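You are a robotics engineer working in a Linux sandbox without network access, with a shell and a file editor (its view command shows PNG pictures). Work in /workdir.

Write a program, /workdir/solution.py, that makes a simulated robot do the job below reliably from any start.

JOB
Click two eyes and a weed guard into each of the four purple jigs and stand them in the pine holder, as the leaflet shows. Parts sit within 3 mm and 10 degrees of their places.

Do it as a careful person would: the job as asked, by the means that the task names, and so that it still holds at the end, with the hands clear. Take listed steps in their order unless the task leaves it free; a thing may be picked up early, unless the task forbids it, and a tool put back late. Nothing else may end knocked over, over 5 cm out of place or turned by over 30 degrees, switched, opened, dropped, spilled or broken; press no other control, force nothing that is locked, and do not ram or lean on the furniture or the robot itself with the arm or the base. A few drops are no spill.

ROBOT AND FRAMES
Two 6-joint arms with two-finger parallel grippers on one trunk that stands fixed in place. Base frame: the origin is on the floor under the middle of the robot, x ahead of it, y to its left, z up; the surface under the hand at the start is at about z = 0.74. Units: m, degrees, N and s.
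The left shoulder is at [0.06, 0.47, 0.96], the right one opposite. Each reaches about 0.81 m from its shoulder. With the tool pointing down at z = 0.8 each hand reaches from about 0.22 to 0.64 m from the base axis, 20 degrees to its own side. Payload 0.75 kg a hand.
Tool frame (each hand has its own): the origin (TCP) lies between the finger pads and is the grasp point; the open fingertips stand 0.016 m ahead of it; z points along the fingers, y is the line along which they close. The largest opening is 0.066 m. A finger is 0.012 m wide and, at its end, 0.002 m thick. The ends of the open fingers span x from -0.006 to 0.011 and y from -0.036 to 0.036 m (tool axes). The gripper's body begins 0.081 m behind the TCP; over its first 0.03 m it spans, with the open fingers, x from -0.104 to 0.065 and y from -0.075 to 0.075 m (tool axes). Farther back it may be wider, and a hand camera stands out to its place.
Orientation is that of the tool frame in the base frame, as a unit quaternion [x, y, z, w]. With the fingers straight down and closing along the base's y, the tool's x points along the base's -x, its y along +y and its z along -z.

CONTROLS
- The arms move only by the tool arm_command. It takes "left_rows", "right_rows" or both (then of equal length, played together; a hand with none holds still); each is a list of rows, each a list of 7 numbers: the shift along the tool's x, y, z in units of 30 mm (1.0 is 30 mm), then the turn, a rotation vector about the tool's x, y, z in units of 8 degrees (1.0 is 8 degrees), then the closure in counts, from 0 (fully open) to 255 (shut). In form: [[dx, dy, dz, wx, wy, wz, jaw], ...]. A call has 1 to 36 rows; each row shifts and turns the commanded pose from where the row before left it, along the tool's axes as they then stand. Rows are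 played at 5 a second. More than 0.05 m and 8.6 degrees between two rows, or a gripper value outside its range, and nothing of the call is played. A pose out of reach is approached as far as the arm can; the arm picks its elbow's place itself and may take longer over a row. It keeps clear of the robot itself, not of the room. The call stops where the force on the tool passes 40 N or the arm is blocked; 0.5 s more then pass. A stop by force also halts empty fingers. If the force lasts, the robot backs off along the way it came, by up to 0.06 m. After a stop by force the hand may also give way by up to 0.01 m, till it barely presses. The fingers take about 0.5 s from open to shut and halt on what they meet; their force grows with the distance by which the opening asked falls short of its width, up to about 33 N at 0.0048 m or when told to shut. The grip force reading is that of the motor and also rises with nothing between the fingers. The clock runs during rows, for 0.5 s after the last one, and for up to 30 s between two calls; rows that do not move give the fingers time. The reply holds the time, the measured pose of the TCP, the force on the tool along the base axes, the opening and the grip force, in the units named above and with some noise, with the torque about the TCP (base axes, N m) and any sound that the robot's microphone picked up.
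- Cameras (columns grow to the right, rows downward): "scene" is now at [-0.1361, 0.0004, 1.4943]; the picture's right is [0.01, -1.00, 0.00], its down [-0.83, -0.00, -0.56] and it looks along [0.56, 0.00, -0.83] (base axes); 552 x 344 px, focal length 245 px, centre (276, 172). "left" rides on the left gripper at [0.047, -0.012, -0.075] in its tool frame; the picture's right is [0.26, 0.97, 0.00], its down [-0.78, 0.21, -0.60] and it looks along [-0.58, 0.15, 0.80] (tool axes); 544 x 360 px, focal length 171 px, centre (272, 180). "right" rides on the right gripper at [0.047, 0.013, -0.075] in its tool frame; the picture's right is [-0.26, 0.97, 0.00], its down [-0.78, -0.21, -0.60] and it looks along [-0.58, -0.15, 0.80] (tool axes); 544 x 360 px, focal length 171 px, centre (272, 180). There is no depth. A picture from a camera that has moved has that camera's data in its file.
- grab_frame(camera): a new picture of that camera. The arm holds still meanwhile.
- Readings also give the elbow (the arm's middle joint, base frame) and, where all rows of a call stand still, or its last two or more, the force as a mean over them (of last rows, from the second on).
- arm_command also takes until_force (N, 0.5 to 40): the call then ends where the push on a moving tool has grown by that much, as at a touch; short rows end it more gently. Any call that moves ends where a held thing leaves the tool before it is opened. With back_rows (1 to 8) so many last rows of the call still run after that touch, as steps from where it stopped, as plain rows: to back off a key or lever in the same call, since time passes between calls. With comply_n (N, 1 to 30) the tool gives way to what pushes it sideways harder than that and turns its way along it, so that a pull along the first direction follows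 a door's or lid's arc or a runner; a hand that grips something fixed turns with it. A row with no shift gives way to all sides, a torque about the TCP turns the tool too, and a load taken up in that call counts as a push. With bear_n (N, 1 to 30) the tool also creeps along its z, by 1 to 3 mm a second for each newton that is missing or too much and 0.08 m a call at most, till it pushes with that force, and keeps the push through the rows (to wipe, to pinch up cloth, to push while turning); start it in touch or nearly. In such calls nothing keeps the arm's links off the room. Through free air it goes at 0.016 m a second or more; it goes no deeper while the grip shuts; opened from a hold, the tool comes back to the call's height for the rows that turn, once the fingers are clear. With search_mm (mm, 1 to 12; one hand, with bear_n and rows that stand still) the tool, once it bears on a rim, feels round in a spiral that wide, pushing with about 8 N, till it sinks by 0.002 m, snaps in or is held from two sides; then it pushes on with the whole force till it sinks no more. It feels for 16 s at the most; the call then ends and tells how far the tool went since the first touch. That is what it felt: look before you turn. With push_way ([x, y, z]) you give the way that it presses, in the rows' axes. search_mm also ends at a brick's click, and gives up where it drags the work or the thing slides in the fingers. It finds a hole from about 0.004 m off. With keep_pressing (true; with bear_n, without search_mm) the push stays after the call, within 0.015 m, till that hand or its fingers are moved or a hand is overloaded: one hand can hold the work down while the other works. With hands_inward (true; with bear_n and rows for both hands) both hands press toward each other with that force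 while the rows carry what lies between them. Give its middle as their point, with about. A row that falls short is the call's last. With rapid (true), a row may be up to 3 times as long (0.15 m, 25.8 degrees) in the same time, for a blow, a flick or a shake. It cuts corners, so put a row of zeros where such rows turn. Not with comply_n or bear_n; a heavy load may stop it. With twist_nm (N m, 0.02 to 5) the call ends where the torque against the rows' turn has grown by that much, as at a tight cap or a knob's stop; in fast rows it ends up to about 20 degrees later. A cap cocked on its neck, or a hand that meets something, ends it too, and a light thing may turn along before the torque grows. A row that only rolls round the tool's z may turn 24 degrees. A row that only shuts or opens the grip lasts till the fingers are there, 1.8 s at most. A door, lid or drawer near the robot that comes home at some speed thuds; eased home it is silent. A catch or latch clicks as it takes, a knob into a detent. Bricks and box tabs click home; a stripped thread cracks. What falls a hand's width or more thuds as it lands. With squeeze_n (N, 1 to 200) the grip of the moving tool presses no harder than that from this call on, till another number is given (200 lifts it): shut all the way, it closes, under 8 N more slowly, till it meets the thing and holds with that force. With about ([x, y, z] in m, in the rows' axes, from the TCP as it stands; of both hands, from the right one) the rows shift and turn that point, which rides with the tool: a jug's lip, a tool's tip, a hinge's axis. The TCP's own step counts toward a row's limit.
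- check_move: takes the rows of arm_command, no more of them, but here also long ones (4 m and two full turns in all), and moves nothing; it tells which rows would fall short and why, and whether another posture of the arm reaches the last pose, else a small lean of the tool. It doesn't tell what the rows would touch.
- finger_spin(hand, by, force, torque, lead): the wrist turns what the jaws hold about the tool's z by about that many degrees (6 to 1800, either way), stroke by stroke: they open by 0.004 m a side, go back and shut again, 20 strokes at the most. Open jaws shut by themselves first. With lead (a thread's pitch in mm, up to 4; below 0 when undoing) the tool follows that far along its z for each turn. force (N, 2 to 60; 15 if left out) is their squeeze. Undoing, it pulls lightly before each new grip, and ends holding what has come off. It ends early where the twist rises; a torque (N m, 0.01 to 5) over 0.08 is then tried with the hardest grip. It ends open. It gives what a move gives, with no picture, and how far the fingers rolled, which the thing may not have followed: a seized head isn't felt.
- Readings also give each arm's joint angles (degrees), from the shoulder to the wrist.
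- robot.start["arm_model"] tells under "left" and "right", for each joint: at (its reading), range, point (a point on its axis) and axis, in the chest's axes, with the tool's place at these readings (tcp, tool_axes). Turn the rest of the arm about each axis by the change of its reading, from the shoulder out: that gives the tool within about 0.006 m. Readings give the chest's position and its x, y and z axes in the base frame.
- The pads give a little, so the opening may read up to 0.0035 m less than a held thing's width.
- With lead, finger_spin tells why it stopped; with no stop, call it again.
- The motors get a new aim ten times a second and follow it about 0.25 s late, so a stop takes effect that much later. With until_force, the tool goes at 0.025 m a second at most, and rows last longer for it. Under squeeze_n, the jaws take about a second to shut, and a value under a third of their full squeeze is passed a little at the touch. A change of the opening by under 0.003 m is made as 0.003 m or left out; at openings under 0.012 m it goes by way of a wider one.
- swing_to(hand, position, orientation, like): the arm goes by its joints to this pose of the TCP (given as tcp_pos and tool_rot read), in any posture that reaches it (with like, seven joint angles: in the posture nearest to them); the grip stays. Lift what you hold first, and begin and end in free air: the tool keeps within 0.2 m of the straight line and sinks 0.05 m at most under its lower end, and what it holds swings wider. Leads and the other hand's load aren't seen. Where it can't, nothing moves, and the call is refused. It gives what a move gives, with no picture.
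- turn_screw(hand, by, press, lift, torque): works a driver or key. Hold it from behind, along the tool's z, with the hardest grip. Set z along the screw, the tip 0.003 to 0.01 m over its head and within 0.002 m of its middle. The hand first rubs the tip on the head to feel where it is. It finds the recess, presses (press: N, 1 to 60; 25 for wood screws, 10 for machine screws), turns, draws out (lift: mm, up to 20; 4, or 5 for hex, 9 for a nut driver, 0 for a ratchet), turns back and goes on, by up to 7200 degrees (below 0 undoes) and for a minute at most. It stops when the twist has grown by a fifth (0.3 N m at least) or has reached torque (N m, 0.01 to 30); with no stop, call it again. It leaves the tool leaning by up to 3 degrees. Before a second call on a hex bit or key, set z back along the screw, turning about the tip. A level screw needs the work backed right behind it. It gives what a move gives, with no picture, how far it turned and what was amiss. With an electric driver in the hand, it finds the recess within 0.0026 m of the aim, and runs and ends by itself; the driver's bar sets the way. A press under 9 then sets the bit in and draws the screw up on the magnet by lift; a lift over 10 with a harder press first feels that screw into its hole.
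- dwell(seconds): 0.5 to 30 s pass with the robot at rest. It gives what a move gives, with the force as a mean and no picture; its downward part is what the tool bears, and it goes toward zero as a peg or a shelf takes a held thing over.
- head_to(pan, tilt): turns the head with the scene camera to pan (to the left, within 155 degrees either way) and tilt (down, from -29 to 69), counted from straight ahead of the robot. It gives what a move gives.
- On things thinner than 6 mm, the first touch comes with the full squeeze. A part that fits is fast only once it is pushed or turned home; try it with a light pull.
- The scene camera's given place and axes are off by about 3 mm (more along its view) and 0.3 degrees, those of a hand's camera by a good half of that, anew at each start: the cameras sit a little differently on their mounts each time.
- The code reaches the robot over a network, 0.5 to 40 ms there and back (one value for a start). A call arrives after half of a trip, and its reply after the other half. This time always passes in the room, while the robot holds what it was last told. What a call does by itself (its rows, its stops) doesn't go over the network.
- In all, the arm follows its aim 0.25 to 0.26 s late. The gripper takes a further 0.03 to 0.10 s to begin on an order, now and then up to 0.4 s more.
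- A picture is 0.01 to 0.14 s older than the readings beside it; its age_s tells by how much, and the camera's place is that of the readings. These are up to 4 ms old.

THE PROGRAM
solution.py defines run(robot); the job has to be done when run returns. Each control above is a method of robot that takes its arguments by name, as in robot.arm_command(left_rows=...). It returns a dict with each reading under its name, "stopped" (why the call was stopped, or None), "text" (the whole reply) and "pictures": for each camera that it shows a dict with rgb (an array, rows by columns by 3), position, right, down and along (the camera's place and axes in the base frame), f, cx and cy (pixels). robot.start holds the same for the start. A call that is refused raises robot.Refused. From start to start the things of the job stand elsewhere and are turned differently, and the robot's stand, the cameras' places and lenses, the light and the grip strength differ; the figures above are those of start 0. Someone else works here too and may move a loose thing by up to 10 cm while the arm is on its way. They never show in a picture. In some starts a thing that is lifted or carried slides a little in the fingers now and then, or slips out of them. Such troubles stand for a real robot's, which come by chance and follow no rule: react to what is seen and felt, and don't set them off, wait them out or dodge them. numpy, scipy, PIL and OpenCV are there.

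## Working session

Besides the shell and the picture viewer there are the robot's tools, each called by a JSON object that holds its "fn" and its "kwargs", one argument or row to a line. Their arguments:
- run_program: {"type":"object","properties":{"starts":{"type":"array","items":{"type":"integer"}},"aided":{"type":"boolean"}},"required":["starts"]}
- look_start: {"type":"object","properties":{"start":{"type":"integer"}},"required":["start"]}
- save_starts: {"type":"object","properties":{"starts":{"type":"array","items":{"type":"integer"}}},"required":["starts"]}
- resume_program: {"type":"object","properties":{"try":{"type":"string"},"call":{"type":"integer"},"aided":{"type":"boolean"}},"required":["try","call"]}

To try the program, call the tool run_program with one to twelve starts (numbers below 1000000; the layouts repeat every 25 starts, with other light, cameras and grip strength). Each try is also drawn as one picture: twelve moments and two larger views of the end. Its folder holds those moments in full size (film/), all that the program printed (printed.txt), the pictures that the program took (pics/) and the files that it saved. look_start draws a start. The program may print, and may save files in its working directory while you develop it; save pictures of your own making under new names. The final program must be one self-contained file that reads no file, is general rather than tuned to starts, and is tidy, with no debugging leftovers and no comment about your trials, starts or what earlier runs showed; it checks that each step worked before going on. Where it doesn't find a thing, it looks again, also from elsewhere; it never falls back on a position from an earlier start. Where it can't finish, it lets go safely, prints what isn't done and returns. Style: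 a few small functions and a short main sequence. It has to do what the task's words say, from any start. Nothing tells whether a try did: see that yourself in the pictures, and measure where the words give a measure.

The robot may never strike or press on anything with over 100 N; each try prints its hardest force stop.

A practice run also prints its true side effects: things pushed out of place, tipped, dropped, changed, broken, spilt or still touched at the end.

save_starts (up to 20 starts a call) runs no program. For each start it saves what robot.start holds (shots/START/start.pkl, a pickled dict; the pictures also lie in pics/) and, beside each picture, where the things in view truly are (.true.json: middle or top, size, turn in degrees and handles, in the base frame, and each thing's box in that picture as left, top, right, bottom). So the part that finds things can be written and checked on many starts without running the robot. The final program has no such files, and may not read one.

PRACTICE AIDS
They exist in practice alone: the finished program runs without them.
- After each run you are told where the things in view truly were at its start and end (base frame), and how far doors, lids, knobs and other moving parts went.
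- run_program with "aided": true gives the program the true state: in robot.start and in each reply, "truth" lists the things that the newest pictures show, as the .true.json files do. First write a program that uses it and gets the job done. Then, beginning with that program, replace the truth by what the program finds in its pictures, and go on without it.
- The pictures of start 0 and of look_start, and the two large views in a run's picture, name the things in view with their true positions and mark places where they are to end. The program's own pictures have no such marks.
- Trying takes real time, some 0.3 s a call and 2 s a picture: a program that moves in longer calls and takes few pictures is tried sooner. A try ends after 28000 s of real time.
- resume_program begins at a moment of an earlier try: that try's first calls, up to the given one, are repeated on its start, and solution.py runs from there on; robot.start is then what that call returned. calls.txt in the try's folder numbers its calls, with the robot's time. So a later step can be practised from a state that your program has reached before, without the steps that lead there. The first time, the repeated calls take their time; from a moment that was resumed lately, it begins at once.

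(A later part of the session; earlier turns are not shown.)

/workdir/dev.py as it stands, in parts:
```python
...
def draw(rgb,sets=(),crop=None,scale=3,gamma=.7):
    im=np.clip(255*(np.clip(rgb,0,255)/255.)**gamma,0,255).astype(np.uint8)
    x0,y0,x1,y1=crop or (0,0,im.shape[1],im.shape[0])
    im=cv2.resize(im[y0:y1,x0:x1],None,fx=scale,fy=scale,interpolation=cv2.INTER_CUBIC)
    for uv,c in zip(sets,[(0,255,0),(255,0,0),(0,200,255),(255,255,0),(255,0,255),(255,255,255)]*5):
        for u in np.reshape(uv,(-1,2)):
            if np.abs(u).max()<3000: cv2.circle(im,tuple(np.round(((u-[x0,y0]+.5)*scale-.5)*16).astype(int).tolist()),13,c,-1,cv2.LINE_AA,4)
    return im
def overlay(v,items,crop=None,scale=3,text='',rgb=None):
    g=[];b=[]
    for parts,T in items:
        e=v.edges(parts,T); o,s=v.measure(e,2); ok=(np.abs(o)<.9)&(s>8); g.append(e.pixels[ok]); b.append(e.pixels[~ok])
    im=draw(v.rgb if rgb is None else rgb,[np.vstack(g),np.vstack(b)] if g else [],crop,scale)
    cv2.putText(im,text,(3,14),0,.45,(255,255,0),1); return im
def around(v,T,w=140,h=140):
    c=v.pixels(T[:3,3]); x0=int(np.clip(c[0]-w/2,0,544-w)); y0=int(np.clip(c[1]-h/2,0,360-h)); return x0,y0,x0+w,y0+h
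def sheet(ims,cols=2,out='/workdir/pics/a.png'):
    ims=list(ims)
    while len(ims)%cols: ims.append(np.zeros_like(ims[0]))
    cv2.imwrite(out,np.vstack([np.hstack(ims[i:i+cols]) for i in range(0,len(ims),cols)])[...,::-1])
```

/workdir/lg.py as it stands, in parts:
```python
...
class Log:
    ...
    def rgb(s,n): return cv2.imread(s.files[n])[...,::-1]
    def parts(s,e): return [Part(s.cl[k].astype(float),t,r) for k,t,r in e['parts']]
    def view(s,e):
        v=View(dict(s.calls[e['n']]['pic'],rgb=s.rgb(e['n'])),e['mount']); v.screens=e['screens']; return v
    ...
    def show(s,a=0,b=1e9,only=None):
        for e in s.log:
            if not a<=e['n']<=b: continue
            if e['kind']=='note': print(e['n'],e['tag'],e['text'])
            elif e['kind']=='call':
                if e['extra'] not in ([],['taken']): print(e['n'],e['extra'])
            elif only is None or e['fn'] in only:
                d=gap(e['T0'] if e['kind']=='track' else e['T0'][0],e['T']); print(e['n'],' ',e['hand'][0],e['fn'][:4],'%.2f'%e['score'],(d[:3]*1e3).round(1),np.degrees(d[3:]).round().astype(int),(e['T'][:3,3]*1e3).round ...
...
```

```bash
cd /workdir && python sm.py 035_start219 | cut -c1-230 | grep -n -i -E "guard|EXC" | head -50
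```

```text
11:203 fetch_part:right,guard al5 sc0.90 in0.85  
12:222 fit:right,guard al8 sc0.69 in0.65 d21 l-1.9 f11* fitted 0.70 0.12 heard: snap
24:485 fetch_part:right,guard al5 sc0.91 in0.84  
25:505 fit:right,guard al6 sc0.66 in0.76 d34 l-0.5 f13* fitted 0.72 0.11 heard: snap
37:793 fetch_part:right,guard al7 sc0.90 in0.85  
38:820 fit:right,guard al6 sc0.71 in0.74 d27 l-0.7 f13* fitted 0.71 0.11 heard: snap
50:1144 fetch_part:right,guard al4 sc0.67 in0.84  
51:1161 fit:right,guard al10 sc0.59 in0.75  EXC Trouble('the hand does not get to its mark')
52:1194 fit:right,guard al0 sc0.83 in0.83  EXC Trouble('a thing has slid in the fingers')
54:1202 put_away:right al6 sc0.91 in0.83  EXC Trouble('the hand does not get to its mark') EXC Trouble('the hand does not get to its mark')
58:1335 fetch_part:right,guard al5 sc0.45 in9.00  EXC Missed('the grip on the guard failed')
59:1358 fetch_part:right,guard al6 sc0.45 in9.00  EXC Missed('the grip on the guard failed')
60:1384 fetch_stray:right,guard al9 sc0.00 in9.00  speck 0.51 0.08 [ 352. -512.  744.] speck 0.86 0.06 [ 396. -469.  744.] grip [90. 28.] [62.  3.] 1000 speck 0.87 0.05 [ 352. -475.  744.] speck 0.64 0.11 [ 412. -505.  744.] ground -
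61:1428 fetch_stray:right,guard al4 sc0.00 in9.00  speck 0.53 0.10 [ 356. -513.  744.] speck 0.85 0.07 [ 416. -467.  744.] grip [90. 28.] [62.  3.] 1000 speck 0.83 0.07 [ 387. -473.  744.] speck 0.64 0.13 [ 440. -504.  744.] speck 0.
62:1456 fetch_stray:right,guard al5 sc0.00 in9.00  speck 0.58 0.08 [ 389. -511.  744.] speck 0.85 0.07 [ 433. -467.  744.] grip [90. 12.] [78.  8.] 1000 speck 0.86 0.12 [ 463. -455.  744.] speck 0.38 0.04 [ 403. -503.  744.] ground 3
63:1485 fetch_stray:right,guard al3 sc0.00 in9.00  speck 0.86 0.08 [ 420. -469.  744.] speck 0.50 0.06 [ 436. -506.  744.] grip [90. 28.] [62.  3.] 1000 speck 0.84 0.05 [ 380. -474.  744.] speck 0.45 0.10 [ 394. -510.  744.] speck 0.
64:1511 fetch_stray:right,guard al10 sc0.00 in9.00  speck 0.54 0.09 [ 382. -513.  744.] speck 0.84 0.08 [ 432. -469.  744.] grip [90. 24.] [66.  2.] 1000 speck 0.85 0.06 [ 375. -475.  744.] speck 0.51 0.12 [ 390. -510.  744.] speck 0
65:1556 fetch_stray:right,guard al8 sc0.00 in9.00  speck 0.89 0.04 [ 365. -478.  744.] speck 0.48 0.09 [ 381. -513.  744.] speck 0.85 0.08 [ 431. -469.  744.] grip [90. 12.] [78.  7.] 1000 speck 0.81 0.12 [ 473. -456.  744.] speck 0.
66:1594 fetch_stray:right,guard al4 sc0.00 in9.00  speck 0.85 0.08 [ 416. -468.  744.] grip [90. 28.] [62.  3.] 1000 speck 0.84 0.07 [ 392. -473.  744.] speck 0.52 0.13 [ 440. -505.  744.] speck 0.80 0.07 [ 458. -465.  744.] ground -
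67:1622 fetch_stray:right,guard al11 sc0.00 in9.00  speck 0.46 0.10 [ 382. -513.  744.] speck 0.83 0.07 [ 433. -468.  744.] grip [90. 24.] [66.  3.] 1000 speck 0.84 0.06 [ 386. -474.  744.] speck 0.41 0.12 [ 389. -511.  744.] speck 0
68:1672 fetch_stray:right,guard al4 sc0.00 in9.00  speck 0.80 0.07 [ 435. -467.  744.] grip [90. 16.] [74.  2.] 1000 speck 0.78 0.12 [ 507. -453.  744.] speck 0.42 0.03 [ 496. -494.  744.] speck 0.41 0.03 [ 440. -501.  744.] EXC OutO
69:1690 fetch_stray:right,guard al5 sc0.00 in9.00  speck 0.82 0.09 [ 493. -464.  744.] speck 0.45 0.06 [ 446. -509.  744.] grip [90. 16.] [74.  3.] 1000 speck 0.78 0.13 [ 536. -453.  744.] speck 0.44 0.03 [ 488. -499.  744.] speck 0.
70:1709 fetch_stray:right,guard al11 sc0.00 in9.00  speck 0.85 0.09 [ 530. -463.  744.] speck 0.47 0.06 [ 484. -508.  744.] grip [90.  4.] [86.  2.] 1000 speck 0.75 0.09 [ 474. -472.  744.] speck 0.76 0.08 [ 522. -467.  744.] ground 
71:1751 fetch_stray:right,guard al12 sc0.00 in9.00  speck 0.83 0.10 [ 538. -464.  744.] speck 0.52 0.04 [ 497. -508.  744.] grip [90. 20.] [110.   3.] 1000 speck 0.81 0.13 [ 497. -471.  744.] speck 0.81 0.13 [ 503. -470.  744.] speck
72:1804 fetch_stray:right,guard al4 sc0.00 in9.00  speck 0.85 0.07 [ 509. -472.  744.] grip [90.  0.] [90.  2.] 1000 speck 0.79 0.09 [ 510. -468.  744.] speck 0.35 0.07 [ 533. -505.  744.] ground 1.11 there [ 0.  -0.5 -0. ] EXC Misse
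73:1834 fetch_stray:right,guard al7 sc0.00 in9.00  speck 0.82 0.08 [ 491. -472.  744.] speck 0.81 0.09 [ 560. -464.  744.] speck 0.44 0.03 [ 495. -510.  744.] grip [90. 16.] [74.  3.] 1000 speck 0.79 0.12 [ 531. -453.  744.] EXC OutO
74:1859 fetch_stray:right,guard al0 sc0.00 in9.00  EXC Trouble('the loose guard is not in sight')
75:1866 fetch_stray:right,guard al12 sc0.00 in9.00  speck 0.87 0.07 [ 351. -475.  744.] speck 0.85 0.06 [ 400. -469.  744.] grip [90. 28.] [62.  3.] 1000 speck 0.84 0.06 [ 351. -476.  744.] speck 0.83 0.06 [ 384. -472.  744.] speck 0
```

```bash
cd /workdir && ls -ld --time-style=full-iso runs/035_*/log.pkl | cut -c24-120; nproc; python - <<'E'
from lg import *
l=Log('035_start214'); l.show(1079,1236,only=('inspect','find','update'))
E
```

```text
t 5996337 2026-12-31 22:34:31.616119688 +0000 runs/035_start203/log.pkl
t 2369048 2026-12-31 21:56:14.036022780 +0000 runs/035_start205/log.pkl
t 2651780 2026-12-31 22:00:29.044033536 +0000 runs/035_start207/log.pkl
t 2537349 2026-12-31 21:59:05.796030025 +0000 runs/035_start208/log.pkl
t 3218019 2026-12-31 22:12:27.572063842 +0000 runs/035_start209/log.pkl
t 2496164 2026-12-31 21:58:54.964029568 +0000 runs/035_start211/log.pkl
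t 4239410 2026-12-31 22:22:50.492090116 +0000 runs/035_start212/log.pkl
t 3671543 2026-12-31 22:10:50.332059741 +0000 runs/035_start214/log.pkl
t 2594716 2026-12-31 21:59:21.532030689 +0000 runs/035_start215/log.pkl
t 2213062 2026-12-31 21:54:45.900019063 +0000 runs/035_start216/log.pkl
t 2196687 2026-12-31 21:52:05.156012283 +0000 runs/035_start217/log.pkl
t 4106550 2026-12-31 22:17:32.508076704 +0000 runs/035_start219/log.pkl
2
1079   r insp 0.62 [-0.3 -0.1  1. ] [-1 -2  0] [10.4 -0.1 29.6]
1079 fit:right,guard begin
1079 fit:right,guard way 22 -0.11 1.00
1082   l insp 0.71 [-0.1  0.   0.1] [-1  0  0] [3.7 0.2 7.9]
1082 fit:right,guard way 12 -0.12 1.10
1084   r insp 0.67 [-0.3 -0.   0.5] [ 0 -1  0] [10.1 -0.1 30.1]
1084   r find 0.85 [0.8 4.2 0.4] [-2 -1  7] [ 15.    4.8 114.1]
1086   r insp 0.67 [-0.  -0.   0.2] [0 0 0] [10.1 -0.1 30.3]
1086   r upda 0.81 [-0.7 -0.5 -2. ] [ 0 -1  0] [24.7  2.1 81.2]
1086 fit:right,guard align [-1.4  0.2 -3.8] [0.5 1.  0.2] 0
1088   r insp 0.64 [ 0.1 -0.1  0.1] [0 0 0] [10.3 -0.2 30.2]
1088   r upda 0.80 [-0.2 -1.3 -0.5] [0 0 0] [20.6 -1.6 64.7]
1088 fit:right,guard align [ 0.5  3.  -0.8] [0.2 0.3 0.3] 0
1090   r insp 0.51 [ 0.2  0.  -0.3] [0 1 0] [10.3 -0.1 29.8]
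1090   r upda 0.75 [-0.3  0.1 -0.2] [0 0 0] [20.2  0.4 65.2]
1090 fit:right,guard align [-1.   1.6 -0.5] [0.1 0.1 0. ] 0
1093   r insp 0.53 [-0.3 -0.1  0. ] [0 0 0] [ 9.9 -0.2 30.1]
1093   r upda 0.72 [-0.  -0.5 -0.5] [-1 -1  0] [18.6 -1.3 53.9]
1093   r upda 0.74 [ 0.2  0.3 -1.1] [ 0 -1  0] [18.8 -1.1 52.8]
1093 fit:right,guard align [ 1.5  2.2 -0.8] [-0.   1.   0.2] 0
1096   r insp 0.44 [ 2.1  0.  -0.1] [0 1 0] [12.3 -0.1 30. ]
1096 fit:right,guard regain 0.44 0.57 [ 3.5 14.6]
1096   r upda 0.72 [-0.6 -0.3  0.6] [1 1 0] [17.1  0.4 56.3]
1096   r upda 0.74 [ 0.   0.1 -0.1] [ 0 -1  0] [17.2  0.5 56.2]
1096 fit:right,guard align [-0.1 -0.1 -1.7] [ -8.9 -10.9   0.8] 0
1099   r insp 0.63 [0.  0.2 0.1] [0 0 0] [ 9.1 -0.5 33.5]
1099   r upda 0.70 [-4.   1.9 -0.6] [ 0  0 -1] [ 5.6 -0.4 57.4]
1099   r upda 0.71 [ 0.6  0.5 -2.1] [-5  3 -1] [ 6.2  0.1 55.4]
1099 fit:right,guard align [-5.2  2.9 -2.1] [-0.3  0.1 -0.6] 0
1102   r insp 0.57 [0.9 0.2 0. ] [0 1 0] [ 9.9 -0.5 33.4]
1102 fit:right,guard regain 0.57 0.73 [ 0.8 23.2]
1102   r upda 0.75 [-1.8  1.  -0.3] [ 0  0 -2] [ 9.4 -3.  60.1]
1102 fit:right,guard align [-1.1  2.9  0.1] [ 1.1  0.1 21.2] 0
1105   r insp 0.53 [ 0.3  0.1 -0. ] [0 0 0] [ 9.6 -0.6 34.1]
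1105   r upda 0.70 [ 2.6 -2.1  0.4] [1 0 1] [11.  -6.8 59.7]
1105   r upda 0.63 [-1.6 -1.7  4.2] [ 3 -2  3] [ 9.4 -8.5 63.9]
1105 fit:right,guard align [ 3.2  4.1 -0. ] [ 1.1 -0.8  1.3] 1
1108   r insp 0.77 [0.3 0.1 0. ] [0 0 0] [ 9.5 -0.6 34.2]
1108   r upda 0.58 [ 1.1 -0.6  1. ] [1 0 0] [13.5 -1.4 61.1]
1108   r upda 0.61 [-0.1 -0.1  0.2] [ 1 -1  0] [13.3 -1.5 61.3]
1108 fit:right,guard align [-0.2 -1.   1.2] [ 1.9 -1.8  1.3] 1
1109 fit:right,guard push 9.20 2.41 8.72 
1110 fit:right,guard push 15.20 2.58 13.92 
1114   r insp 0.53 [1.5 0.5 0.1] [-1  2  0] [11.1 -0.  34.3]
1114 fit:right,guard regain 0.53 0.69 [2.  3.4]
1114   r upda 0.74 [ 1.   0.2 -0.9] [0 0 0] [12.3  0.  59.9]
1114 fit:right,guard align [-0.2  0.9 -1. ] [ 2.9  0.6 -0.1] 0
1117   r insp 0.47 [1.7 0.5 0. ] [-1  2  0] [12.7  1.  35.1]
1117 fit:right,guard regain 0.47 0.67 [3.1 2.5]
1117   r upda 0.80 [-0.1 -0.  -1.3] [0 0 0] [15.7  2.1 58.2]
1117 fit:right,guard align [ 0.6 -4.7 -3.6] [-2.7 -0.1  1.1] 1
1120   r insp 0.67 [0.1 0.1 0. ] [0 0 0] [ 8.7 -0.7 36.7]
1120   r upda 0.76 [ 0.4 -0.1 -1.4] [0 0 0] [10.9 -1.4 61.6]
1120 fit:right,guard align [ 0.3  0.3 -0.8] [ 0.3 -0.1  0.1] 1
1121 fit:right,guard push 7.18 -3.18 20.76 
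1122 fit:right,guard push 13.18 -3.19 8.45 
1123 fit:right,guard push 17.18 -2.96 18.13 
1124 fit:right,guard push 21.18 -5.04 22.27 
1125 fit:right,guard push 25.18 -5.69 14.44 
1126 fit:right,guard push 29.18 -5.46 17.18 
1127 fit:right,guard push 33.18 -5.85 10.39 
1128 fit:right,guard push 37.18 -5.54 21.60 
1129 fit:right,guard push 41.18 -5.84 13.02 
1130 fit:right,guard push 45.18 -5.91 18.43 
1131 fit:right,guard push 49.18 -5.78 20.07 
1132 fit:right,guard push 53.18 -5.84 21.50 
1133 fit:right,guard push 57.18 -5.90 24.62 
1134 fit:right,guard push 61.18 -6.35 20.75 
1135 fit:right,guard push 65.18 -6.00 21.90 
1136 fit:right,guard push 69.18 -5.90 25.36 
1137 fit:right,guard push 73.18 -6.11 26.44 
1138 fit:right,guard push 77.18 -7.61 25.85 
1140   l insp 0.75 [-0.3 -0.2  0.4] [ 0 -4 -2] [3.6 0.  8.2]
1140 fit:right,guard EXC Trouble('the guard does not click in')
1141  way 18 -0.10 0.99
1142  way 20 -0.08 1.09
1144 put_away:right begin
1144 put_away:right way 18 -0.02 0.94
1146   r insp 0.65 [ 0.7 -0.2 -0.2] [0 1 0] [ 9.2 -1.  36.4]
1146   r find 0.94 [ 6.9  1.1 -1. ] [0 3 5] [ 16.5  -1.2 102.8]
1148   r insp 0.70 [ 0.2 -0.1 -0.1] [0 0 0] [ 9.4 -1.1 36.4]
1148   r upda 0.88 [-2.8  0.6 -0.5] [0 0 0] [ 9.9 -1.1 58.9]
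1148 put_away:right align [-1.4  1.2 -2.5] [ 0.1 -0.1  0. ] 0
1151   r insp 0.63 [ 0.1 -0.1 -0.1] [0 0 0] [ 9.3 -1.1 36.4]
1151   r upda 0.87 [-0.4  0.3  0.5] [0 0 0] [11.9 -2.4 46.3]
1151 put_away:right align [ 1.7 -0.4  1.2] [ 0.2 -0.3  0.3] 0
1154   r insp 0.63 [ 0.1 -0.1 -0. ] [0 0 0] [ 9.3 -1.1 36.4]
1154   r upda 0.89 [-0.2 -0.2 -0. ] [0 0 0] [11.1 -2.4 45.3]
1154 put_away:right align [1.2 0.2 0.1] [ 0.4 -0.4  0.3] 0
1156   r insp 0.65 [ 0.4 -0.  -0.1] [0 0 0] [ 9.6 -1.1 36.4]
1156   r upda 0.91 [-0.3 -0.1 -0.1] [0 0 0] [ 9.8 -1.1 44.6]
1156 put_away:right align [-0.4  0.4 -0.8] [ 0.3 -0.5  0.3] 0
1159   r insp 0.67 [ 0.  -0.1 -0. ] [0 0 0] [ 9.2 -1.1 36.4]
1159   r upda 0.92 [0.5 0.4 0.2] [0 0 0] [11.5 -0.6 44.2]
1159 put_away:right align [ 0.1 -1.2 -1. ] [-0.1 -0.3  0.3] 0
1161   r insp 0.66 [ 0.  -0.1  0. ] [0 0 0] [ 9.2 -1.1 36.4]
1161   r upda 0.89 [-0.1 -0.2 -0.1] [0 0 0] [10.7 -2.  45.3]
1161 put_away:right align [ 0.8  0.3 -0. ] [ 0.1 -0.4  0.2] 0
1164   r insp 0.69 [-0.1 -0.1 -0. ] [0 0 0] [ 9.2 -1.1 36.4]
1164   r upda 0.87 [-0.1  0.2  0. ] [0 0 0] [11.2 -1.1 44.8]
1164 put_away:right align [ 0.4 -0.7 -0.4] [ 0.2 -0.2  0.2] 0
1165 put_away:right push 7.55 1.35 3.08 
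1166 put_away:right push 13.55 -2.54 9.24 
1170 fetch_part:right,guard begin
1173   r find 0.65 [3.6 1.1 0.6] [-1  2  6] [14.1 -0.  98.2]
1175   r upda 0.58 [-1.5 -0.5 -0.2] [0 0 0] [ 8.8 -1.2 69.6]
1175 fetch_part:right,guard align [ 1.3  0.9 -0.8] [-0.3  0.1 -0.1] 0
1177   r upda 0.53 [-1.1 -0.4  0.2] [0 0 0] [ 8.7 -0.8 43.5]
1177   r upda 0.51 [-0.1 -0.2  0.1] [0 0 0] [ 8.7 -1.  43.6]
1177 fetch_part:right,guard align [ 1.6  0.5 -0.7] [-0.4 -0.1 -0.3] 0
1179   r upda 0.47 [-0.4  0.3 -0.6] [0 0 0] [10.4 -0.2 28.1]
1179   r upda 0.47 [-0.  -0.1 -0.1] [0 0 0] [10.4 -0.3 28. ]
1179 fetch_part:right,guard align [-0.1  0.2  0.7] [-0.1 -0.2 -0.4] 0
1180 fetch_part:right,guard width 0.00
1183 fetch_part:right,guard EXC Missed('the grip on the guard failed')
1185 fetch_part:right,guard begin
1188   r find 0.64 [3.7 1.3 1. ] [-1  2  6] [12.3  2.1 99.2]
1190   r upda 0.60 [-1.5 -0.6 -0.8] [0 0 0] [ 7.   0.7 68.5]
1190 fetch_part:right,guard align [ 2.8 -0.6  0.4] [0.2 0.3 0.2] 0
1193   r upda 0.51 [-1.5 -0.7  0.5] [0 0 1] [ 8.3  0.  42.1]
1193   r upda 0.52 [-0.  0. -0.] [0 0 0] [ 8.2  0.  42. ]
1193 fetch_part:right,guard align [ 1.8 -0.1  0.8] [-0.2  0.3 -0.3] 0
1196   r upda 0.41 [-0.   0.4 -0.9] [0 0 0] [11.2 -1.1 29.9]
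1196   r upda 0.38 [-0.  -0.1  0. ] [0 0 0] [11.2 -1.1 29.9]
1196 fetch_part:right,guard align [-1.1  0.9 -1. ] [-0.2  0.3  0.1] 0
1199   r upda 0.44 [-0.2  0.2  0.5] [0 0 0] [11.9 -1.9 31.3]
1199   r upda 0.46 [0. 0. 0.] [0 0 0] [11.9 -1.8 31.3]
1199 fetch_part:right,guard align [-1.6  1.5 -2.5] [-0.6 -0.1  0. ] 1
1202   r upda 0.46 [ 0.3 -0.4 -0.4] [0 0 0] [10.7 -1.6 28.8]
1202   r upda 0.42 [ 0. -0. -0.] [0 0 0] [10.7 -1.6 28.8]
1202 fetch_part:right,guard align [-0.4  1.3  0. ] [-0.5 -0.1  0.2] 1
1205   r upda 0.44 [-0.3 -0.1  0. ] [0 0 0] [ 9.3 -0.8 28.8]
1205   r upda 0.47 [-0.  -0.1  0. ] [0 0 0] [ 9.3 -0.9 28.9]
1205 fetch_part:right,guard align [0.8 0.4 0. ] [-0.7  0.1  0.2] 1
1208   r upda 0.45 [-0.8 -0.2  0.6] [0 0 0] [ 8.3  1.5 28.7]
1208   r upda 0.43 [ 0.  0. -0.] [0 0 0] [ 8.3  1.5 28.7]
1208 fetch_part:right,guard align [ 1.7 -1.8  0.3] [-0.6  0.4  0.3] 2
1210   r upda 0.40 [ 0.4  0.4 -0.3] [0 0 0] [10.4  0.1 28.9]
1210   r upda 0.42 [ 0.   0.1 -0.1] [0 0 0] [10.4  0.1 28.8]
1211   r find 0.42 [ 0.4 -0.2 -0.3] [0 0 0] [10.8 -0.2 28.6]
1211 fetch_part:right,guard EXC Trouble('a thing is not where it was expected')
1214 fetch_part:right,guard begin
1217   r find 0.63 [3.3 1.6 0.6] [-1  2  6] [14.2  1.5 98.1]
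1219   r upda 0.59 [-1.2 -0.7 -0.3] [0 0 0] [ 9.1 -1.4 69.4]
1219 fetch_part:right,guard align [ 0.9  1.5 -0.6] [ 0.   0.1 -0.1] 0
1221   r upda 0.50 [-1.1 -0.2  0. ] [0 0 0] [ 9.6 -0.2 43.3]
1221   r upda 0.47 [ 0.  -0.1  0. ] [0 0 0] [ 9.6 -0.3 43.3]
1221 fetch_part:right,guard align [ 0.5  0.2 -0.4] [ 0.   0.1 -0.2] 0
1224   r upda 0.43 [-0.7 -0.7 -0.6] [0 0 0] [ 9.5 -2.3 27.5]
1224   r upda 0.44 [-0.  -0.3  0.2] [0 0 0] [ 9.4 -2.6 27.7]
1224 fetch_part:right,guard align [0.6 2.2 1.4] [-0.1  0.3  0.1] 0
1227   r upda 0.44 [0.2 0.2 0.3] [0 0 0] [ 9.7  0.2 28.3]
1227   r upda 0.44 [ 0.  0. -0.] [0 0 0] [ 9.7  0.2 28.3]
1227 fetch_part:right,guard align [ 0.5 -0.3  0.5] [-0.3  0.  -0. ] 0
1228 fetch_part:right,guard width 0.00
1231 fetch_part:right,guard EXC Missed('the grip on the guard failed')
1234 fetch_stray:right,guard begin
```

```bash
cd /workdir && cat dev.py | head -60; python - <<'E'
from lg import *
l=Log('035_start214')
def two(n,w=200,h=170,s=1.8):
    es=[e for e in l.looks if e['n']==n]
    ins=[e for e in es if e['fn']=='inspect'][-1:]; up=[e for e in es if e['fn']!='inspect'][-1:]
    e=(up or ins)[0]; v=l.view(e)
    return overlay(v,[(l.parts(x),x['T']) for x in ins+up],(170,90,370,260) if 0 else around(v,(ins or up)[0]['T'],w,h),s,'%d'%n,l.rgb(n))
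sheet([two(n) for n in (1084,1090,1093,1096,1099,1102,1108,1114,1120,1146,1164,1175)],4)
E
```

```text
import glob,pickle,sys,json,time
for _f in sorted(glob.glob('/workdir/src/[a-y]_*.py')): exec(compile(open(_f).read(),_f,'exec'))
np.set_printoptions(linewidth=220,suppress=True,precision=2)
def fmt(T): return '%s %s'%((T[:3,3]*1e3).round(1),np.degrees(Rotation.from_matrix(T[:3,:3]).as_rotvec()).round(1))
def shot(s): return pickle.load(open(f'/workdir/shots/{s}/start.pkl','rb'))
def rpose(r,h): return pose(r[h+'_tcp_pos'],Rotation.from_quat(r[h+'_tool_rot']).as_matrix())
def draw(rgb,sets=(),crop=None,scale=3,gamma=.7):
    im=np.clip(255*(np.clip(rgb,0,255)/255.)**gamma,0,255).astype(np.uint8)
    x0,y0,x1,y1=crop or (0,0,im.shape[1],im.shape[0])
    im=cv2.resize(im[y0:y1,x0:x1],None,fx=scale,fy=scale,interpolation=cv2.INTER_CUBIC)
    for uv,c in zip(sets,[(0,255,0),(255,0,0),(0,200,255),(255,255,0),(255,0,255),(255,255,255)]*5):
        for u in np.reshape(uv,(-1,2)):
            if np.abs(u).max()<3000: cv2.circle(im,tuple(np.round(((u-[x0,y0]+.5)*scale-.5)*16).astype(int).tolist()),13,c,-1,cv2.LINE_AA,4)
    return im
def overlay(v,items,crop=None,scale=3,text='',rgb=None):
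    g=[];b=[]
    for parts,T in items:
        e=v.edges(parts,T); o,s=v.measure(e,2); ok=(np.abs(o)<.9)&(s>8); g.append(e.pixels[ok]); b.append(e.pixels[~ok])
    im=draw(v.rgb if rgb is None else rgb,[np.vstack(g),np.vstack(b)] if g else [],crop,scale)
    cv2.putText(im,text,(3,14),0,.45,(255,255,0),1); return im
def around(v,T,w=140,h=140):
    c=v.pixels(T[:3,3]); x0=int(np.clip(c[0]-w/2,0,544-w)); y0=int(np.clip(c[1]-h/2,0,360-h)); return x0,y0,x0+w,y0+h
def sheet(ims,cols=2,out='/workdir/pics/a.png'):
    ims=list(ims)
    while len(ims)%cols: ims.append(np.zeros_like(ims[0]))
    cv2.imwrite(out,np.vstack([np.hstack(ims[i:i+cols]) for i in range(0,len(ims),cols)])[...,::-1])
```

View /workdir/pics/a.png

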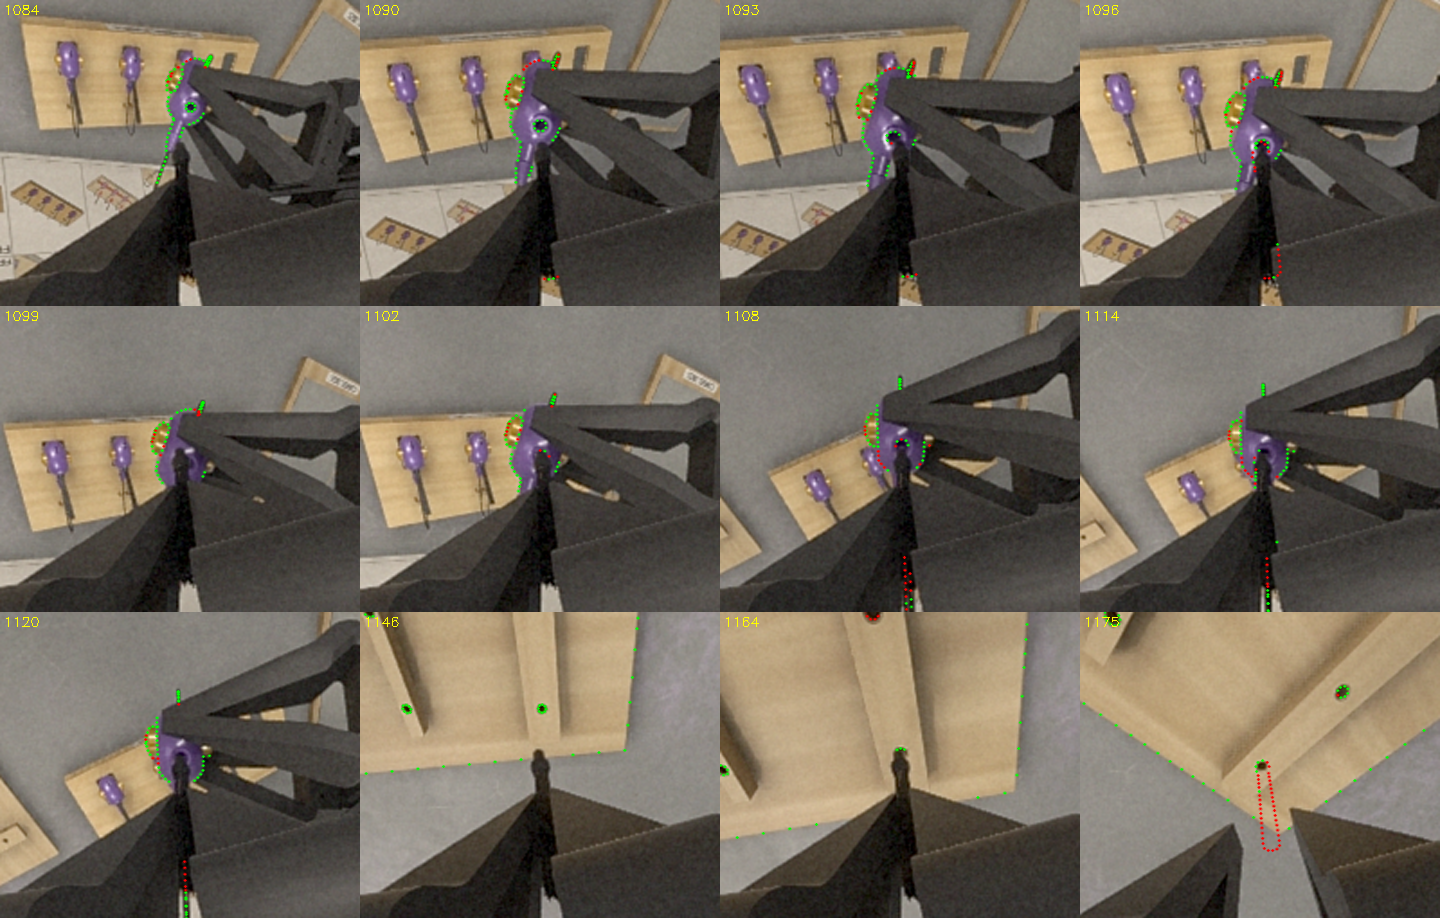

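```bash
cd /workdir && grep -n -A14 "def inspect" old/src5/g_skills.py; for s in 203 205 207 208 209 211 212 215 216 217 219; do echo == $s; python sm.py 035_start$s | grep -E "EXC|regain|thud|pop|stopp|LOST" | grep -v fetch_stray | cut -c1-260; done
```

```text
75:    def inspect(self, view):
76-        """Follow the thing in the fingers; it may have slid."""
77-        doubt = {"jig": (2, 4), "eye": ([1.5, 0.3, 0.1], 2), "guard": ([1.5, 0.3, 0.8], 1)}[self.name]
78-        seen = view.track(self.shape, self.pose, *doubt)
79-        if seen.score < 0.62:
80-            wider = view.regain(self.shape, self.pose, np.array([PAD_X, 0, 10]) * MM)
81-            note("regain", seen.score, wider.score, np.round(off(self.pose, wider.pose), 1)) if wider.score > seen.score + 0.1 else 0
82-            seen = unless_better(seen, [wider])
83-        if seen.score > max(0.4, view.score(self.shape, self.pose) + 0.04):
84-            self.pose = seen.pose
85-
86-
87-class Target:
88-    """A thing that one hand watches and moves toward; its pose is as that arm reckons."""
89-
== 203
270 fit:right,guard al19 sc0.09 in0.44 d14 l4.2 f14|d14 l4.6 f19|d77 l-11.1 f21 regain 0.57 0.68 [ 0.7 11. ] regain 0.59 0.70 [ 0.8 15.7] regain 0.44 0.67 [ 1.2 20.5] regain 0.54 0.70 [4.  4.9] regain 0.58 0.70 [3.3 1. ] regain 0.57 0.69 [3.1 0.8] EXC Trouble(
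356 put_away:right al7 sc0.38 in0.58 d17 l-2.4 f11 regain 0.58 0.72 [1.8 2. ]
383 fetch_part:right,guard al3 sc0.78 in9.00  EXC Missed('the grip on the guard failed')
400 fetch_part:right,guard al6 sc0.75 in9.00  EXC Trouble('the hand does not get to its mark')
422 fetch_part:right,guard al8 sc0.77 in9.00  EXC Missed('the grip on the guard failed')
873 fit:right,guard al12 sc0.17 in0.46 d78 l-8.2 f24|d12 l3.8 f15|d38 l-2.2 f11* regain 0.46 0.83 [6.5 2.7] fitted 0.77 0.13 heard: snap
1011 stand:left al5 sc0.22 in0.61  regain 0.61 0.74 [2.5 8.8] down [-1.3 -0.5 -0.5]
1476 take_over:left al9 sc0.79 in0.71  EXC Trouble('the hand does not get to its mark')
1630 fit:right,guard al31 sc0.05 in0.47 d15 l6.6 f10|d14 l6.0 f10|d14 l6.1 f10|d14 l6.0 f10|d14 l6.0 f9|d14 l5.0 f9|d26 l-0.5 f15* regain 0.48 0.60 [ 2.5 21.5] regain 0.47 0.59 [ 5.  10.7] fitted 0.71 0.13 heard: snap
1749 take_over:right al0 sc9.00 in9.00  1751:['stopped in row 15 (left hand): the held thing left the tool; the commanded pose is now the measured one EXC Trouble('the left arm was stopped: stopped in row 15 (left hand): the held thing left  LOST left jig
1857 stand:right al4 sc0.64 in0.73  EXC Trouble('the hand does not get to its mark')
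1928 stand:right al4 sc0.85 in0.71  EXC Trouble('the hand does not get to its mark')
2024 check_berth: al0 sc0.09 in9.00  view 0.24 0.86 [-2, 1, 0] view 0.26 0.86 [3, 0, 2] stands [-0.7  2.1 -8.7  1.9  1.7 20.9] EXC Trouble('the jig does not stand right')
2100 stand:left al8 sc0.29 in0.57  regain 0.57 0.73 [1.6 8.4] down [0.6 1.5 0.2]
== 205
== 207
285 stand:left al0 sc0.14 in0.75  EXC Trouble('a thing is not where it was expected')
== 208
869 fit:right,guard al14 sc0.13 in0.58 d13 l4.3 f11|d38 l-1.0 f14* regain 0.58 0.74 [ 0.8 21.9] fitted 0.73 0.14 heard: snap
== 209
704 take_over:right al7 sc0.33 in0.56  regain 0.56 0.79 [0.4 5.6]
911 take_over:right al8 sc0.52 in0.84  EXC OutOfReach('the right arm cannot reach that far')
1092 fit:right,guard al10 sc0.10 in0.53 d79 l-8.8 f25 regain 0.53 0.81 [ 6.3 12.4] EXC Trouble('the hand does not get to its mark')
1409 fit:right,left eye al8 sc0.70 in0.77  EXC Trouble('the hand does not get to its mark')
== 211
290 check_berth: al0 sc0.08 in9.00  view 0.17 0.90 [-2, -7, 3] view 0.75 0.83 [8, 0, 8] stands [ 0.9 -2.  -1.  -2.7 -0.7 -1.6] EXC Trouble('the jig does not stand right')
1177 fit:right,guard al8 sc0.13 in0.50 d21 l-0.4 f5* regain 0.53 0.75 [0.7 3.5] regain 0.50 0.71 [ 1.4 22.2] fitted 0.71 0.09 heard: snap
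== 212
859 stand:left al6 sc0.26 in0.60  regain 0.60 0.72 [2.8 8.5] down [-0.   1.  -0.6]
1644 fit:right,right eye al28 sc0.71 in0.67 d13 l3.6 f14|d14 l4.0 f15|d14 l3.3 f14|d14 l3.0 f14|d13 l2.4 f14 EXC Trouble('the hand does not get to its mark')
1830 fit:right,guard al16 sc0.18 in0.62 d14 l5.4 f12 regain 0.62 0.72 [1.6 8. ] EXC Trouble('the hand does not get to its mark')
1886 fit:right,guard al0 sc0.84 in0.73  EXC Trouble('a thing has slid in the fingers')
2126 take_over:right al9 sc0.70 in0.81  EXC Trouble('the hand does not get to its mark')
== 215
== 216
767 fit:right,guard al7 sc0.15 in0.62 d22 l-0.8 f10* regain 0.62 0.72 [1.1 1.9] fitted 0.71 0.11 heard: snap
== 217
682 fit:right,guard al19 sc0.21 in0.62 d15 l6.8 f16|d12 l7.0 f16|d14 l6.6 f13|d33 l1.1 f18* regain 0.62 0.76 [1.  5.7] fitted 0.71 0.09 heard: snap
992 fit:right,guard al13 sc0.23 in0.53 d13 l5.8 f25|d41 l-0.4 f20* regain 0.53 0.74 [0.5 3.8] fitted 0.71 0.12 heard: snap
== 219
1161 fit:right,guard al10 sc0.59 in0.75  EXC Trouble('the hand does not get to its mark')
1194 fit:right,guard al0 sc0.83 in0.83  EXC Trouble('a thing has slid in the fingers')
1202 put_away:right al6 sc0.91 in0.83  EXC Trouble('the hand does not get to its mark') EXC Trouble('the hand does not get to its mark')
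1335 fetch_part:right,guard al5 sc0.45 in9.00  EXC Missed('the grip on the guard failed')
1358 fetch_part:right,guard al6 sc0.45 in9.00  EXC Missed('the grip on the guard failed')
```

```bash
cd /workdir && python sm.py 035_start219 | sed -n 50,58p | cut -c1-250; python - <<'E'
from lg import *
l=Log('035_start219'); l.show(1156,1240,only=('inspect','find'))
E
```

```text
1144 fetch_part:right,guard al4 sc0.67 in0.84  
1161 fit:right,guard al10 sc0.59 in0.75  EXC Trouble('the hand does not get to its mark')
1194 fit:right,guard al0 sc0.83 in0.83  EXC Trouble('a thing has slid in the fingers')
1202 take_over:right al0 sc9.00 in9.00  
1202 put_away:right al6 sc0.91 in0.83  EXC Trouble('the hand does not get to its mark') EXC Trouble('the hand does not get to its mark')
1223 take_over:right al0 sc9.00 in9.00  
1223 put_away:right al23 sc0.82 in0.76 d15 l2.2 f17|d14 l3.2 f22|d15 l1.8 f18 
1311 take_over:left al5 sc0.78 in0.75  
1335 fetch_part:right,guard al5 sc0.45 in9.00  EXC Missed('the grip on the guard failed')
1157 fetch_part:right,guard align [-0.3  0.1  0.3] [0.4 0.1 0. ] 0
1158 fetch_part:right,guard width 4.30
1161   r insp 0.84 [ 2.7 -0.5 -1.7] [-1  1  0] [13.1 -0.4 26.9]
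1161 fit:right,guard begin
1161 fit:right,guard way 20 -0.03 0.98
1163   l insp 0.75 [-0.2 -0.2 -0.3] [ 1  2 -2] [3.6 0.3 7.1]
1163 fit:right,guard way 17 -0.01 0.96
1165   r insp 0.84 [ 0.1 -0.  -0.5] [0 1 0] [13.2 -0.4 26.4]
1165   r find 0.59 [-11.4  -3.   -5.5] [ -1   4 -10] [ 12.1  -4.4 109.7]
1167   r insp 0.81 [ 0.3 -0.1 -0.6] [0 1 0] [13.4 -0.5 26.3]
1167 fit:right,guard align [-2.   5.2  8.8] [1.6 1.  0.5] 0
1169   r insp 0.86 [ 0.5 -0.1 -0.8] [0 1 0] [13.6 -0.5 26.1]
1169 fit:right,guard align [ 0.9 -3.3 -1. ] [1.7 1.  0.6] 0
1171   r insp 0.86 [-0.2 -0.1 -0. ] [0 0 0] [13.4 -0.5 26.1]
1171 fit:right,guard align [ 2.7 -1.1 -1.1] [-0.8  2.1  3. ] 0
1173   r insp 0.86 [-0.3 -0.1  0. ] [0 0 0] [13.4 -0.5 26.2]
1173 fit:right,guard align [ 1.8 -0.3 -1. ] [-0.5  0.9  0.8] 0
1176   r insp 0.89 [-0.1 -0.   0. ] [0 0 0] [13.5 -0.5 26.2]
1176 fit:right,guard align [ 5.6 -0.6 -1.6] [-3.1  8.8  3. ] 0
1179   r insp 0.88 [-0.  -0.1 -0.1] [0 0 0] [13.6 -0.6 26.1]
1179 fit:right,guard align [2.6 2.1 2.2] [0.3 0.  1.1] 0
1182   r insp 0.86 [-0.  -0.1 -0. ] [0 0 0] [13.6 -0.6 26.1]
1182 fit:right,guard align [3.1 1.4 2.3] [0.6 0.6 1.7] 1
1185   r insp 0.88 [-0.1 -0.1 -0. ] [0 0 0] [13.6 -0.6 26.1]
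1185 fit:right,guard align [2.  1.6 2.2] [-0.1  1.5  2.2] 1
1187   r insp 0.88 [-0.1 -0.1  0.1] [0 0 0] [13.5 -0.6 26.2]
1187 fit:right,guard align [1.4 0.7 0.8] [-0.8  2.3  3.2] 1
1190   r insp 0.86 [-0.1 -0.2  0.3] [ 1 -1  0] [13.5 -0.7 26.4]
1190 fit:right,guard align [2.8 1.9 1.6] [ 0.5 -0.   0.2] 2
1190 fit:right,guard EXC Trouble('the hand does not get to its mark')
1191  way 19 -0.02 0.94
1192  way 14 0.02 0.94
1194 fit:right,guard begin
1194 fit:right,guard way 16 -0.02 0.94
1196   l insp 0.83 [-0.2 -0.1 -0.5] [-4 19  0] [3.4 0.2 6.6]
1196 fit:right,guard way 13 0.00 0.97
1198   r insp 0.86 [-0.2 -0.2 -0.1] [1 0 0] [13.5 -0.7 26. ]
1198   r find 0.83 [-2.7 -8.8 -0.6] [ 4 -1 -9] [ 20.   -2.1 111.8]
1198 fit:right,guard EXC Trouble('a thing has slid in the fingers')
1199  way 16 -0.01 0.94
1200  way 12 0.03 0.99
1202 take_over:right begin
1202 put_away:right begin
1202 put_away:right way 16 0.00 0.94
1204   r insp 0.84 [-0.1 -0.3 -0.1] [1 0 0] [13.6 -0.7 26.1]
1204   r find 0.93 [ 9.  -9.4 -0.7] [ 2  1 -9] [ 19.7 -10.6  94.7]
1206   r insp 0.87 [ 0. -0. -0.] [0 0 0] [13.6 -0.7 26. ]
1206 put_away:right align [-3.4  0.5 -0.5] [ 0.3  0.3 -0. ] 0
1208   r insp 0.86 [-0.  -0.   0.1] [0 0 0] [13.6 -0.8 26.1]
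1208 put_away:right align [-0.   1.  -0.4] [ 0.6  0.2 -0.3] 0
1211   r insp 0.84 [-0.  -0.   0.1] [0 0 0] [13.5 -0.8 26.1]
1211 put_away:right align [-2.2 -0.5  0.1] [0.6 0.4 0. ] 0
1214   r insp 0.83 [ 0.4  0.  -0.2] [0 0 0] [13.9 -0.7 25.9]
1214 put_away:right align [-0.5  2.1 -0.9] [ 0.7  0.5 -0.1] 1
1217   r insp 0.86 [-0.  -0.   0.1] [0 0 0] [13.5 -0.8 26.1]
1217 put_away:right align [-0.7 -1.7  1.7] [0.7 0.5 0.3] 2
1220   r insp 0.87 [ 0.  -0.  -0.1] [0 0 0] [13.6 -0.7 26. ]
1220 put_away:right align [-1.4 -2.2  1.2] [0.3 0.7 0.1] 3
1220 put_away:right EXC Trouble('the hand does not get to its mark')
1220 take_over:right EXC Trouble('the hand does not get to its mark')
1221  way 16 0.02 0.94
1223 take_over:right begin
1223 put_away:right begin
1223 put_away:right way 16 0.00 0.94
1225   r insp 0.89 [ 0.  -0.  -0.1] [0 0 0] [13.6 -0.8 26. ]
1225   r find 0.93 [ 9.6 -9.9 -0.9] [ 2  1 -9] [ 24.1 -11.3  94. ]
1227   r insp 0.87 [ 0.1  0.  -0.2] [0 0 0] [13.7 -0.7 25.9]
1227 put_away:right align [-2.7 -1.3 -0.6] [ 0.3  0.1 -0.5] 0
1230   r insp 0.85 [ 0.5 -0.  -0.2] [0 0 0] [14.1 -0.7 25.8]
1230 put_away:right align [-1.9  1.3 -0.6] [ 0.6  0.3 -0.3] 0
1233   r insp 0.87 [ 0.1  0.  -0.1] [0 0 0] [13.7 -0.7 26. ]
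1233 put_away:right align [-1.  -1.1 -0.3] [ 0.4  0.4 -0.7] 0
1236   r insp 0.85 [ 0.3  0.  -0.2] [0 0 0] [13.9 -0.7 25.9]
1236 put_away:right align [-0.2  2.2 -0.1] [ 0.6  0.2 -0.5] 1
1239   r insp 0.88 [-0.  -0.   0.1] [0 0 0] [13.5 -0.8 26.1]
1239 put_away:right align [ 0.5 -1.9  0.8] [ 0.5  0.1 -0.7] 2
```

```bash
cd /workdir && cat > /tmp/two.py <<'E'
import sys; sys.path.insert(0,'/workdir')
from lg import *
def two(l,n,w=200,h=170,s=1.8):
    es=[e for e in l.looks if e['n']==n]
    ins=[e for e in es if e['fn']=='inspect'][-1:]; up=[e for e in es if e['fn'] not in('inspect','<genexpr>')][-1:]
    if not ins+up: return cv2.resize(draw(l.rgb(n),scale=1),(int(round(w*s)),int(round(h*s))))
    e=(up or ins)[0]; v=l.view(e)
    return overlay(v,[(l.parts(x),x['T']) for x in ins+up],around(v,(ins or up)[0]['T'],w,h),s,'%d'%n,l.rgb(n))
if __name__=='__main__':
    l=Log(sys.argv[1]); sheet([two(l,min(l.files,key=lambda k:abs(k-int(n)))) for n in sys.argv[2:]],4)
E
python /tmp/two.py 035_start219 1157 1161 1165 1169 1173 1176 1182 1190 1196 1198 1220 1300; python - <<'E'
from lg import *
l=Log('035_start219'); l.show(1240,1311,only=('find',))
E
```

```text
1242 put_away:right align [0.  1.1 0. ] [ 0.7  0.1 -0.8] 2
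1245 put_away:right align [-0.6 -1.4  1.1] [ 0.5 -0.1 -0.9] 3
1246 put_away:right push 9.06 3.16 10.75 
1247 put_away:right push 15.06 2.22 16.94 
1251 put_away:right align [-0.2  0.3  1.2] [ 1.2  0.7 -0.2] 0
1254 put_away:right align [-0.5  0.1  0.5] [ 1.2  0.9 -0.3] 0
1256 put_away:right align [-2.   1.6 -0.1] [ 2.4  2.6 -0. ] 0
1259 put_away:right align [ 0.9 -0.7  1.5] [-0.1 -0.7  0. ] 0
1262 put_away:right align [-0.2 -0.1  0.4] [-0.  -0.5  0.1] 0
1263 put_away:right push 8.36 4.57 11.60 
1264 put_away:right push 14.36 3.20 21.58 
1268 put_away:right align [-1.3  1.9 -1.2] [ 0.1 -0.1  0.5] 0
1271 put_away:right align [ 0.6 -0.4  0.5] [-0.1 -0.1  0.5] 0
1274 put_away:right align [-0.7 -1.2  0.4] [-0.2 -0.   0.5] 0
1277 put_away:right align [-0.5  0.3  0.7] [0.4 0.5 0.3] 0
1280 put_away:right align [-0.   0.6 -0.1] [0.5 1.  0.6] 0
1282 put_away:right align [-0.2  0.4  0.6] [0.6 1.  0.7] 0
1283 put_away:right push 8.59 3.17 10.35 
1284 put_away:right push 14.59 1.77 17.58 
1289 take_over:right way 27 -0.03 0.97
1293   r find 0.91 [-9.5 11.8 19.5] [ 6 -2 -6] [ 15.9  10.8 106. ]
1295 take_over:right align [-1.   2.4  0.6] [ 0.9 -0.3  0.6] 0
1298 take_over:right align [-4.9  2.3  2.3] [0.5 0.5 0.7] 0
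1300 take_over:right align [ 0.8 -0.6  0.1] [0.5 0.7 0.4] 0
1303 take_over:right align [ 0.8 -0.2  0. ] [1.2 0.2 0.6] 0
1306 take_over:right align [ 0.6 -0.2 -0.2] [0.9 0.2 0.4] 0
1307 take_over:right width 7.50
1311 take_over:left begin
```

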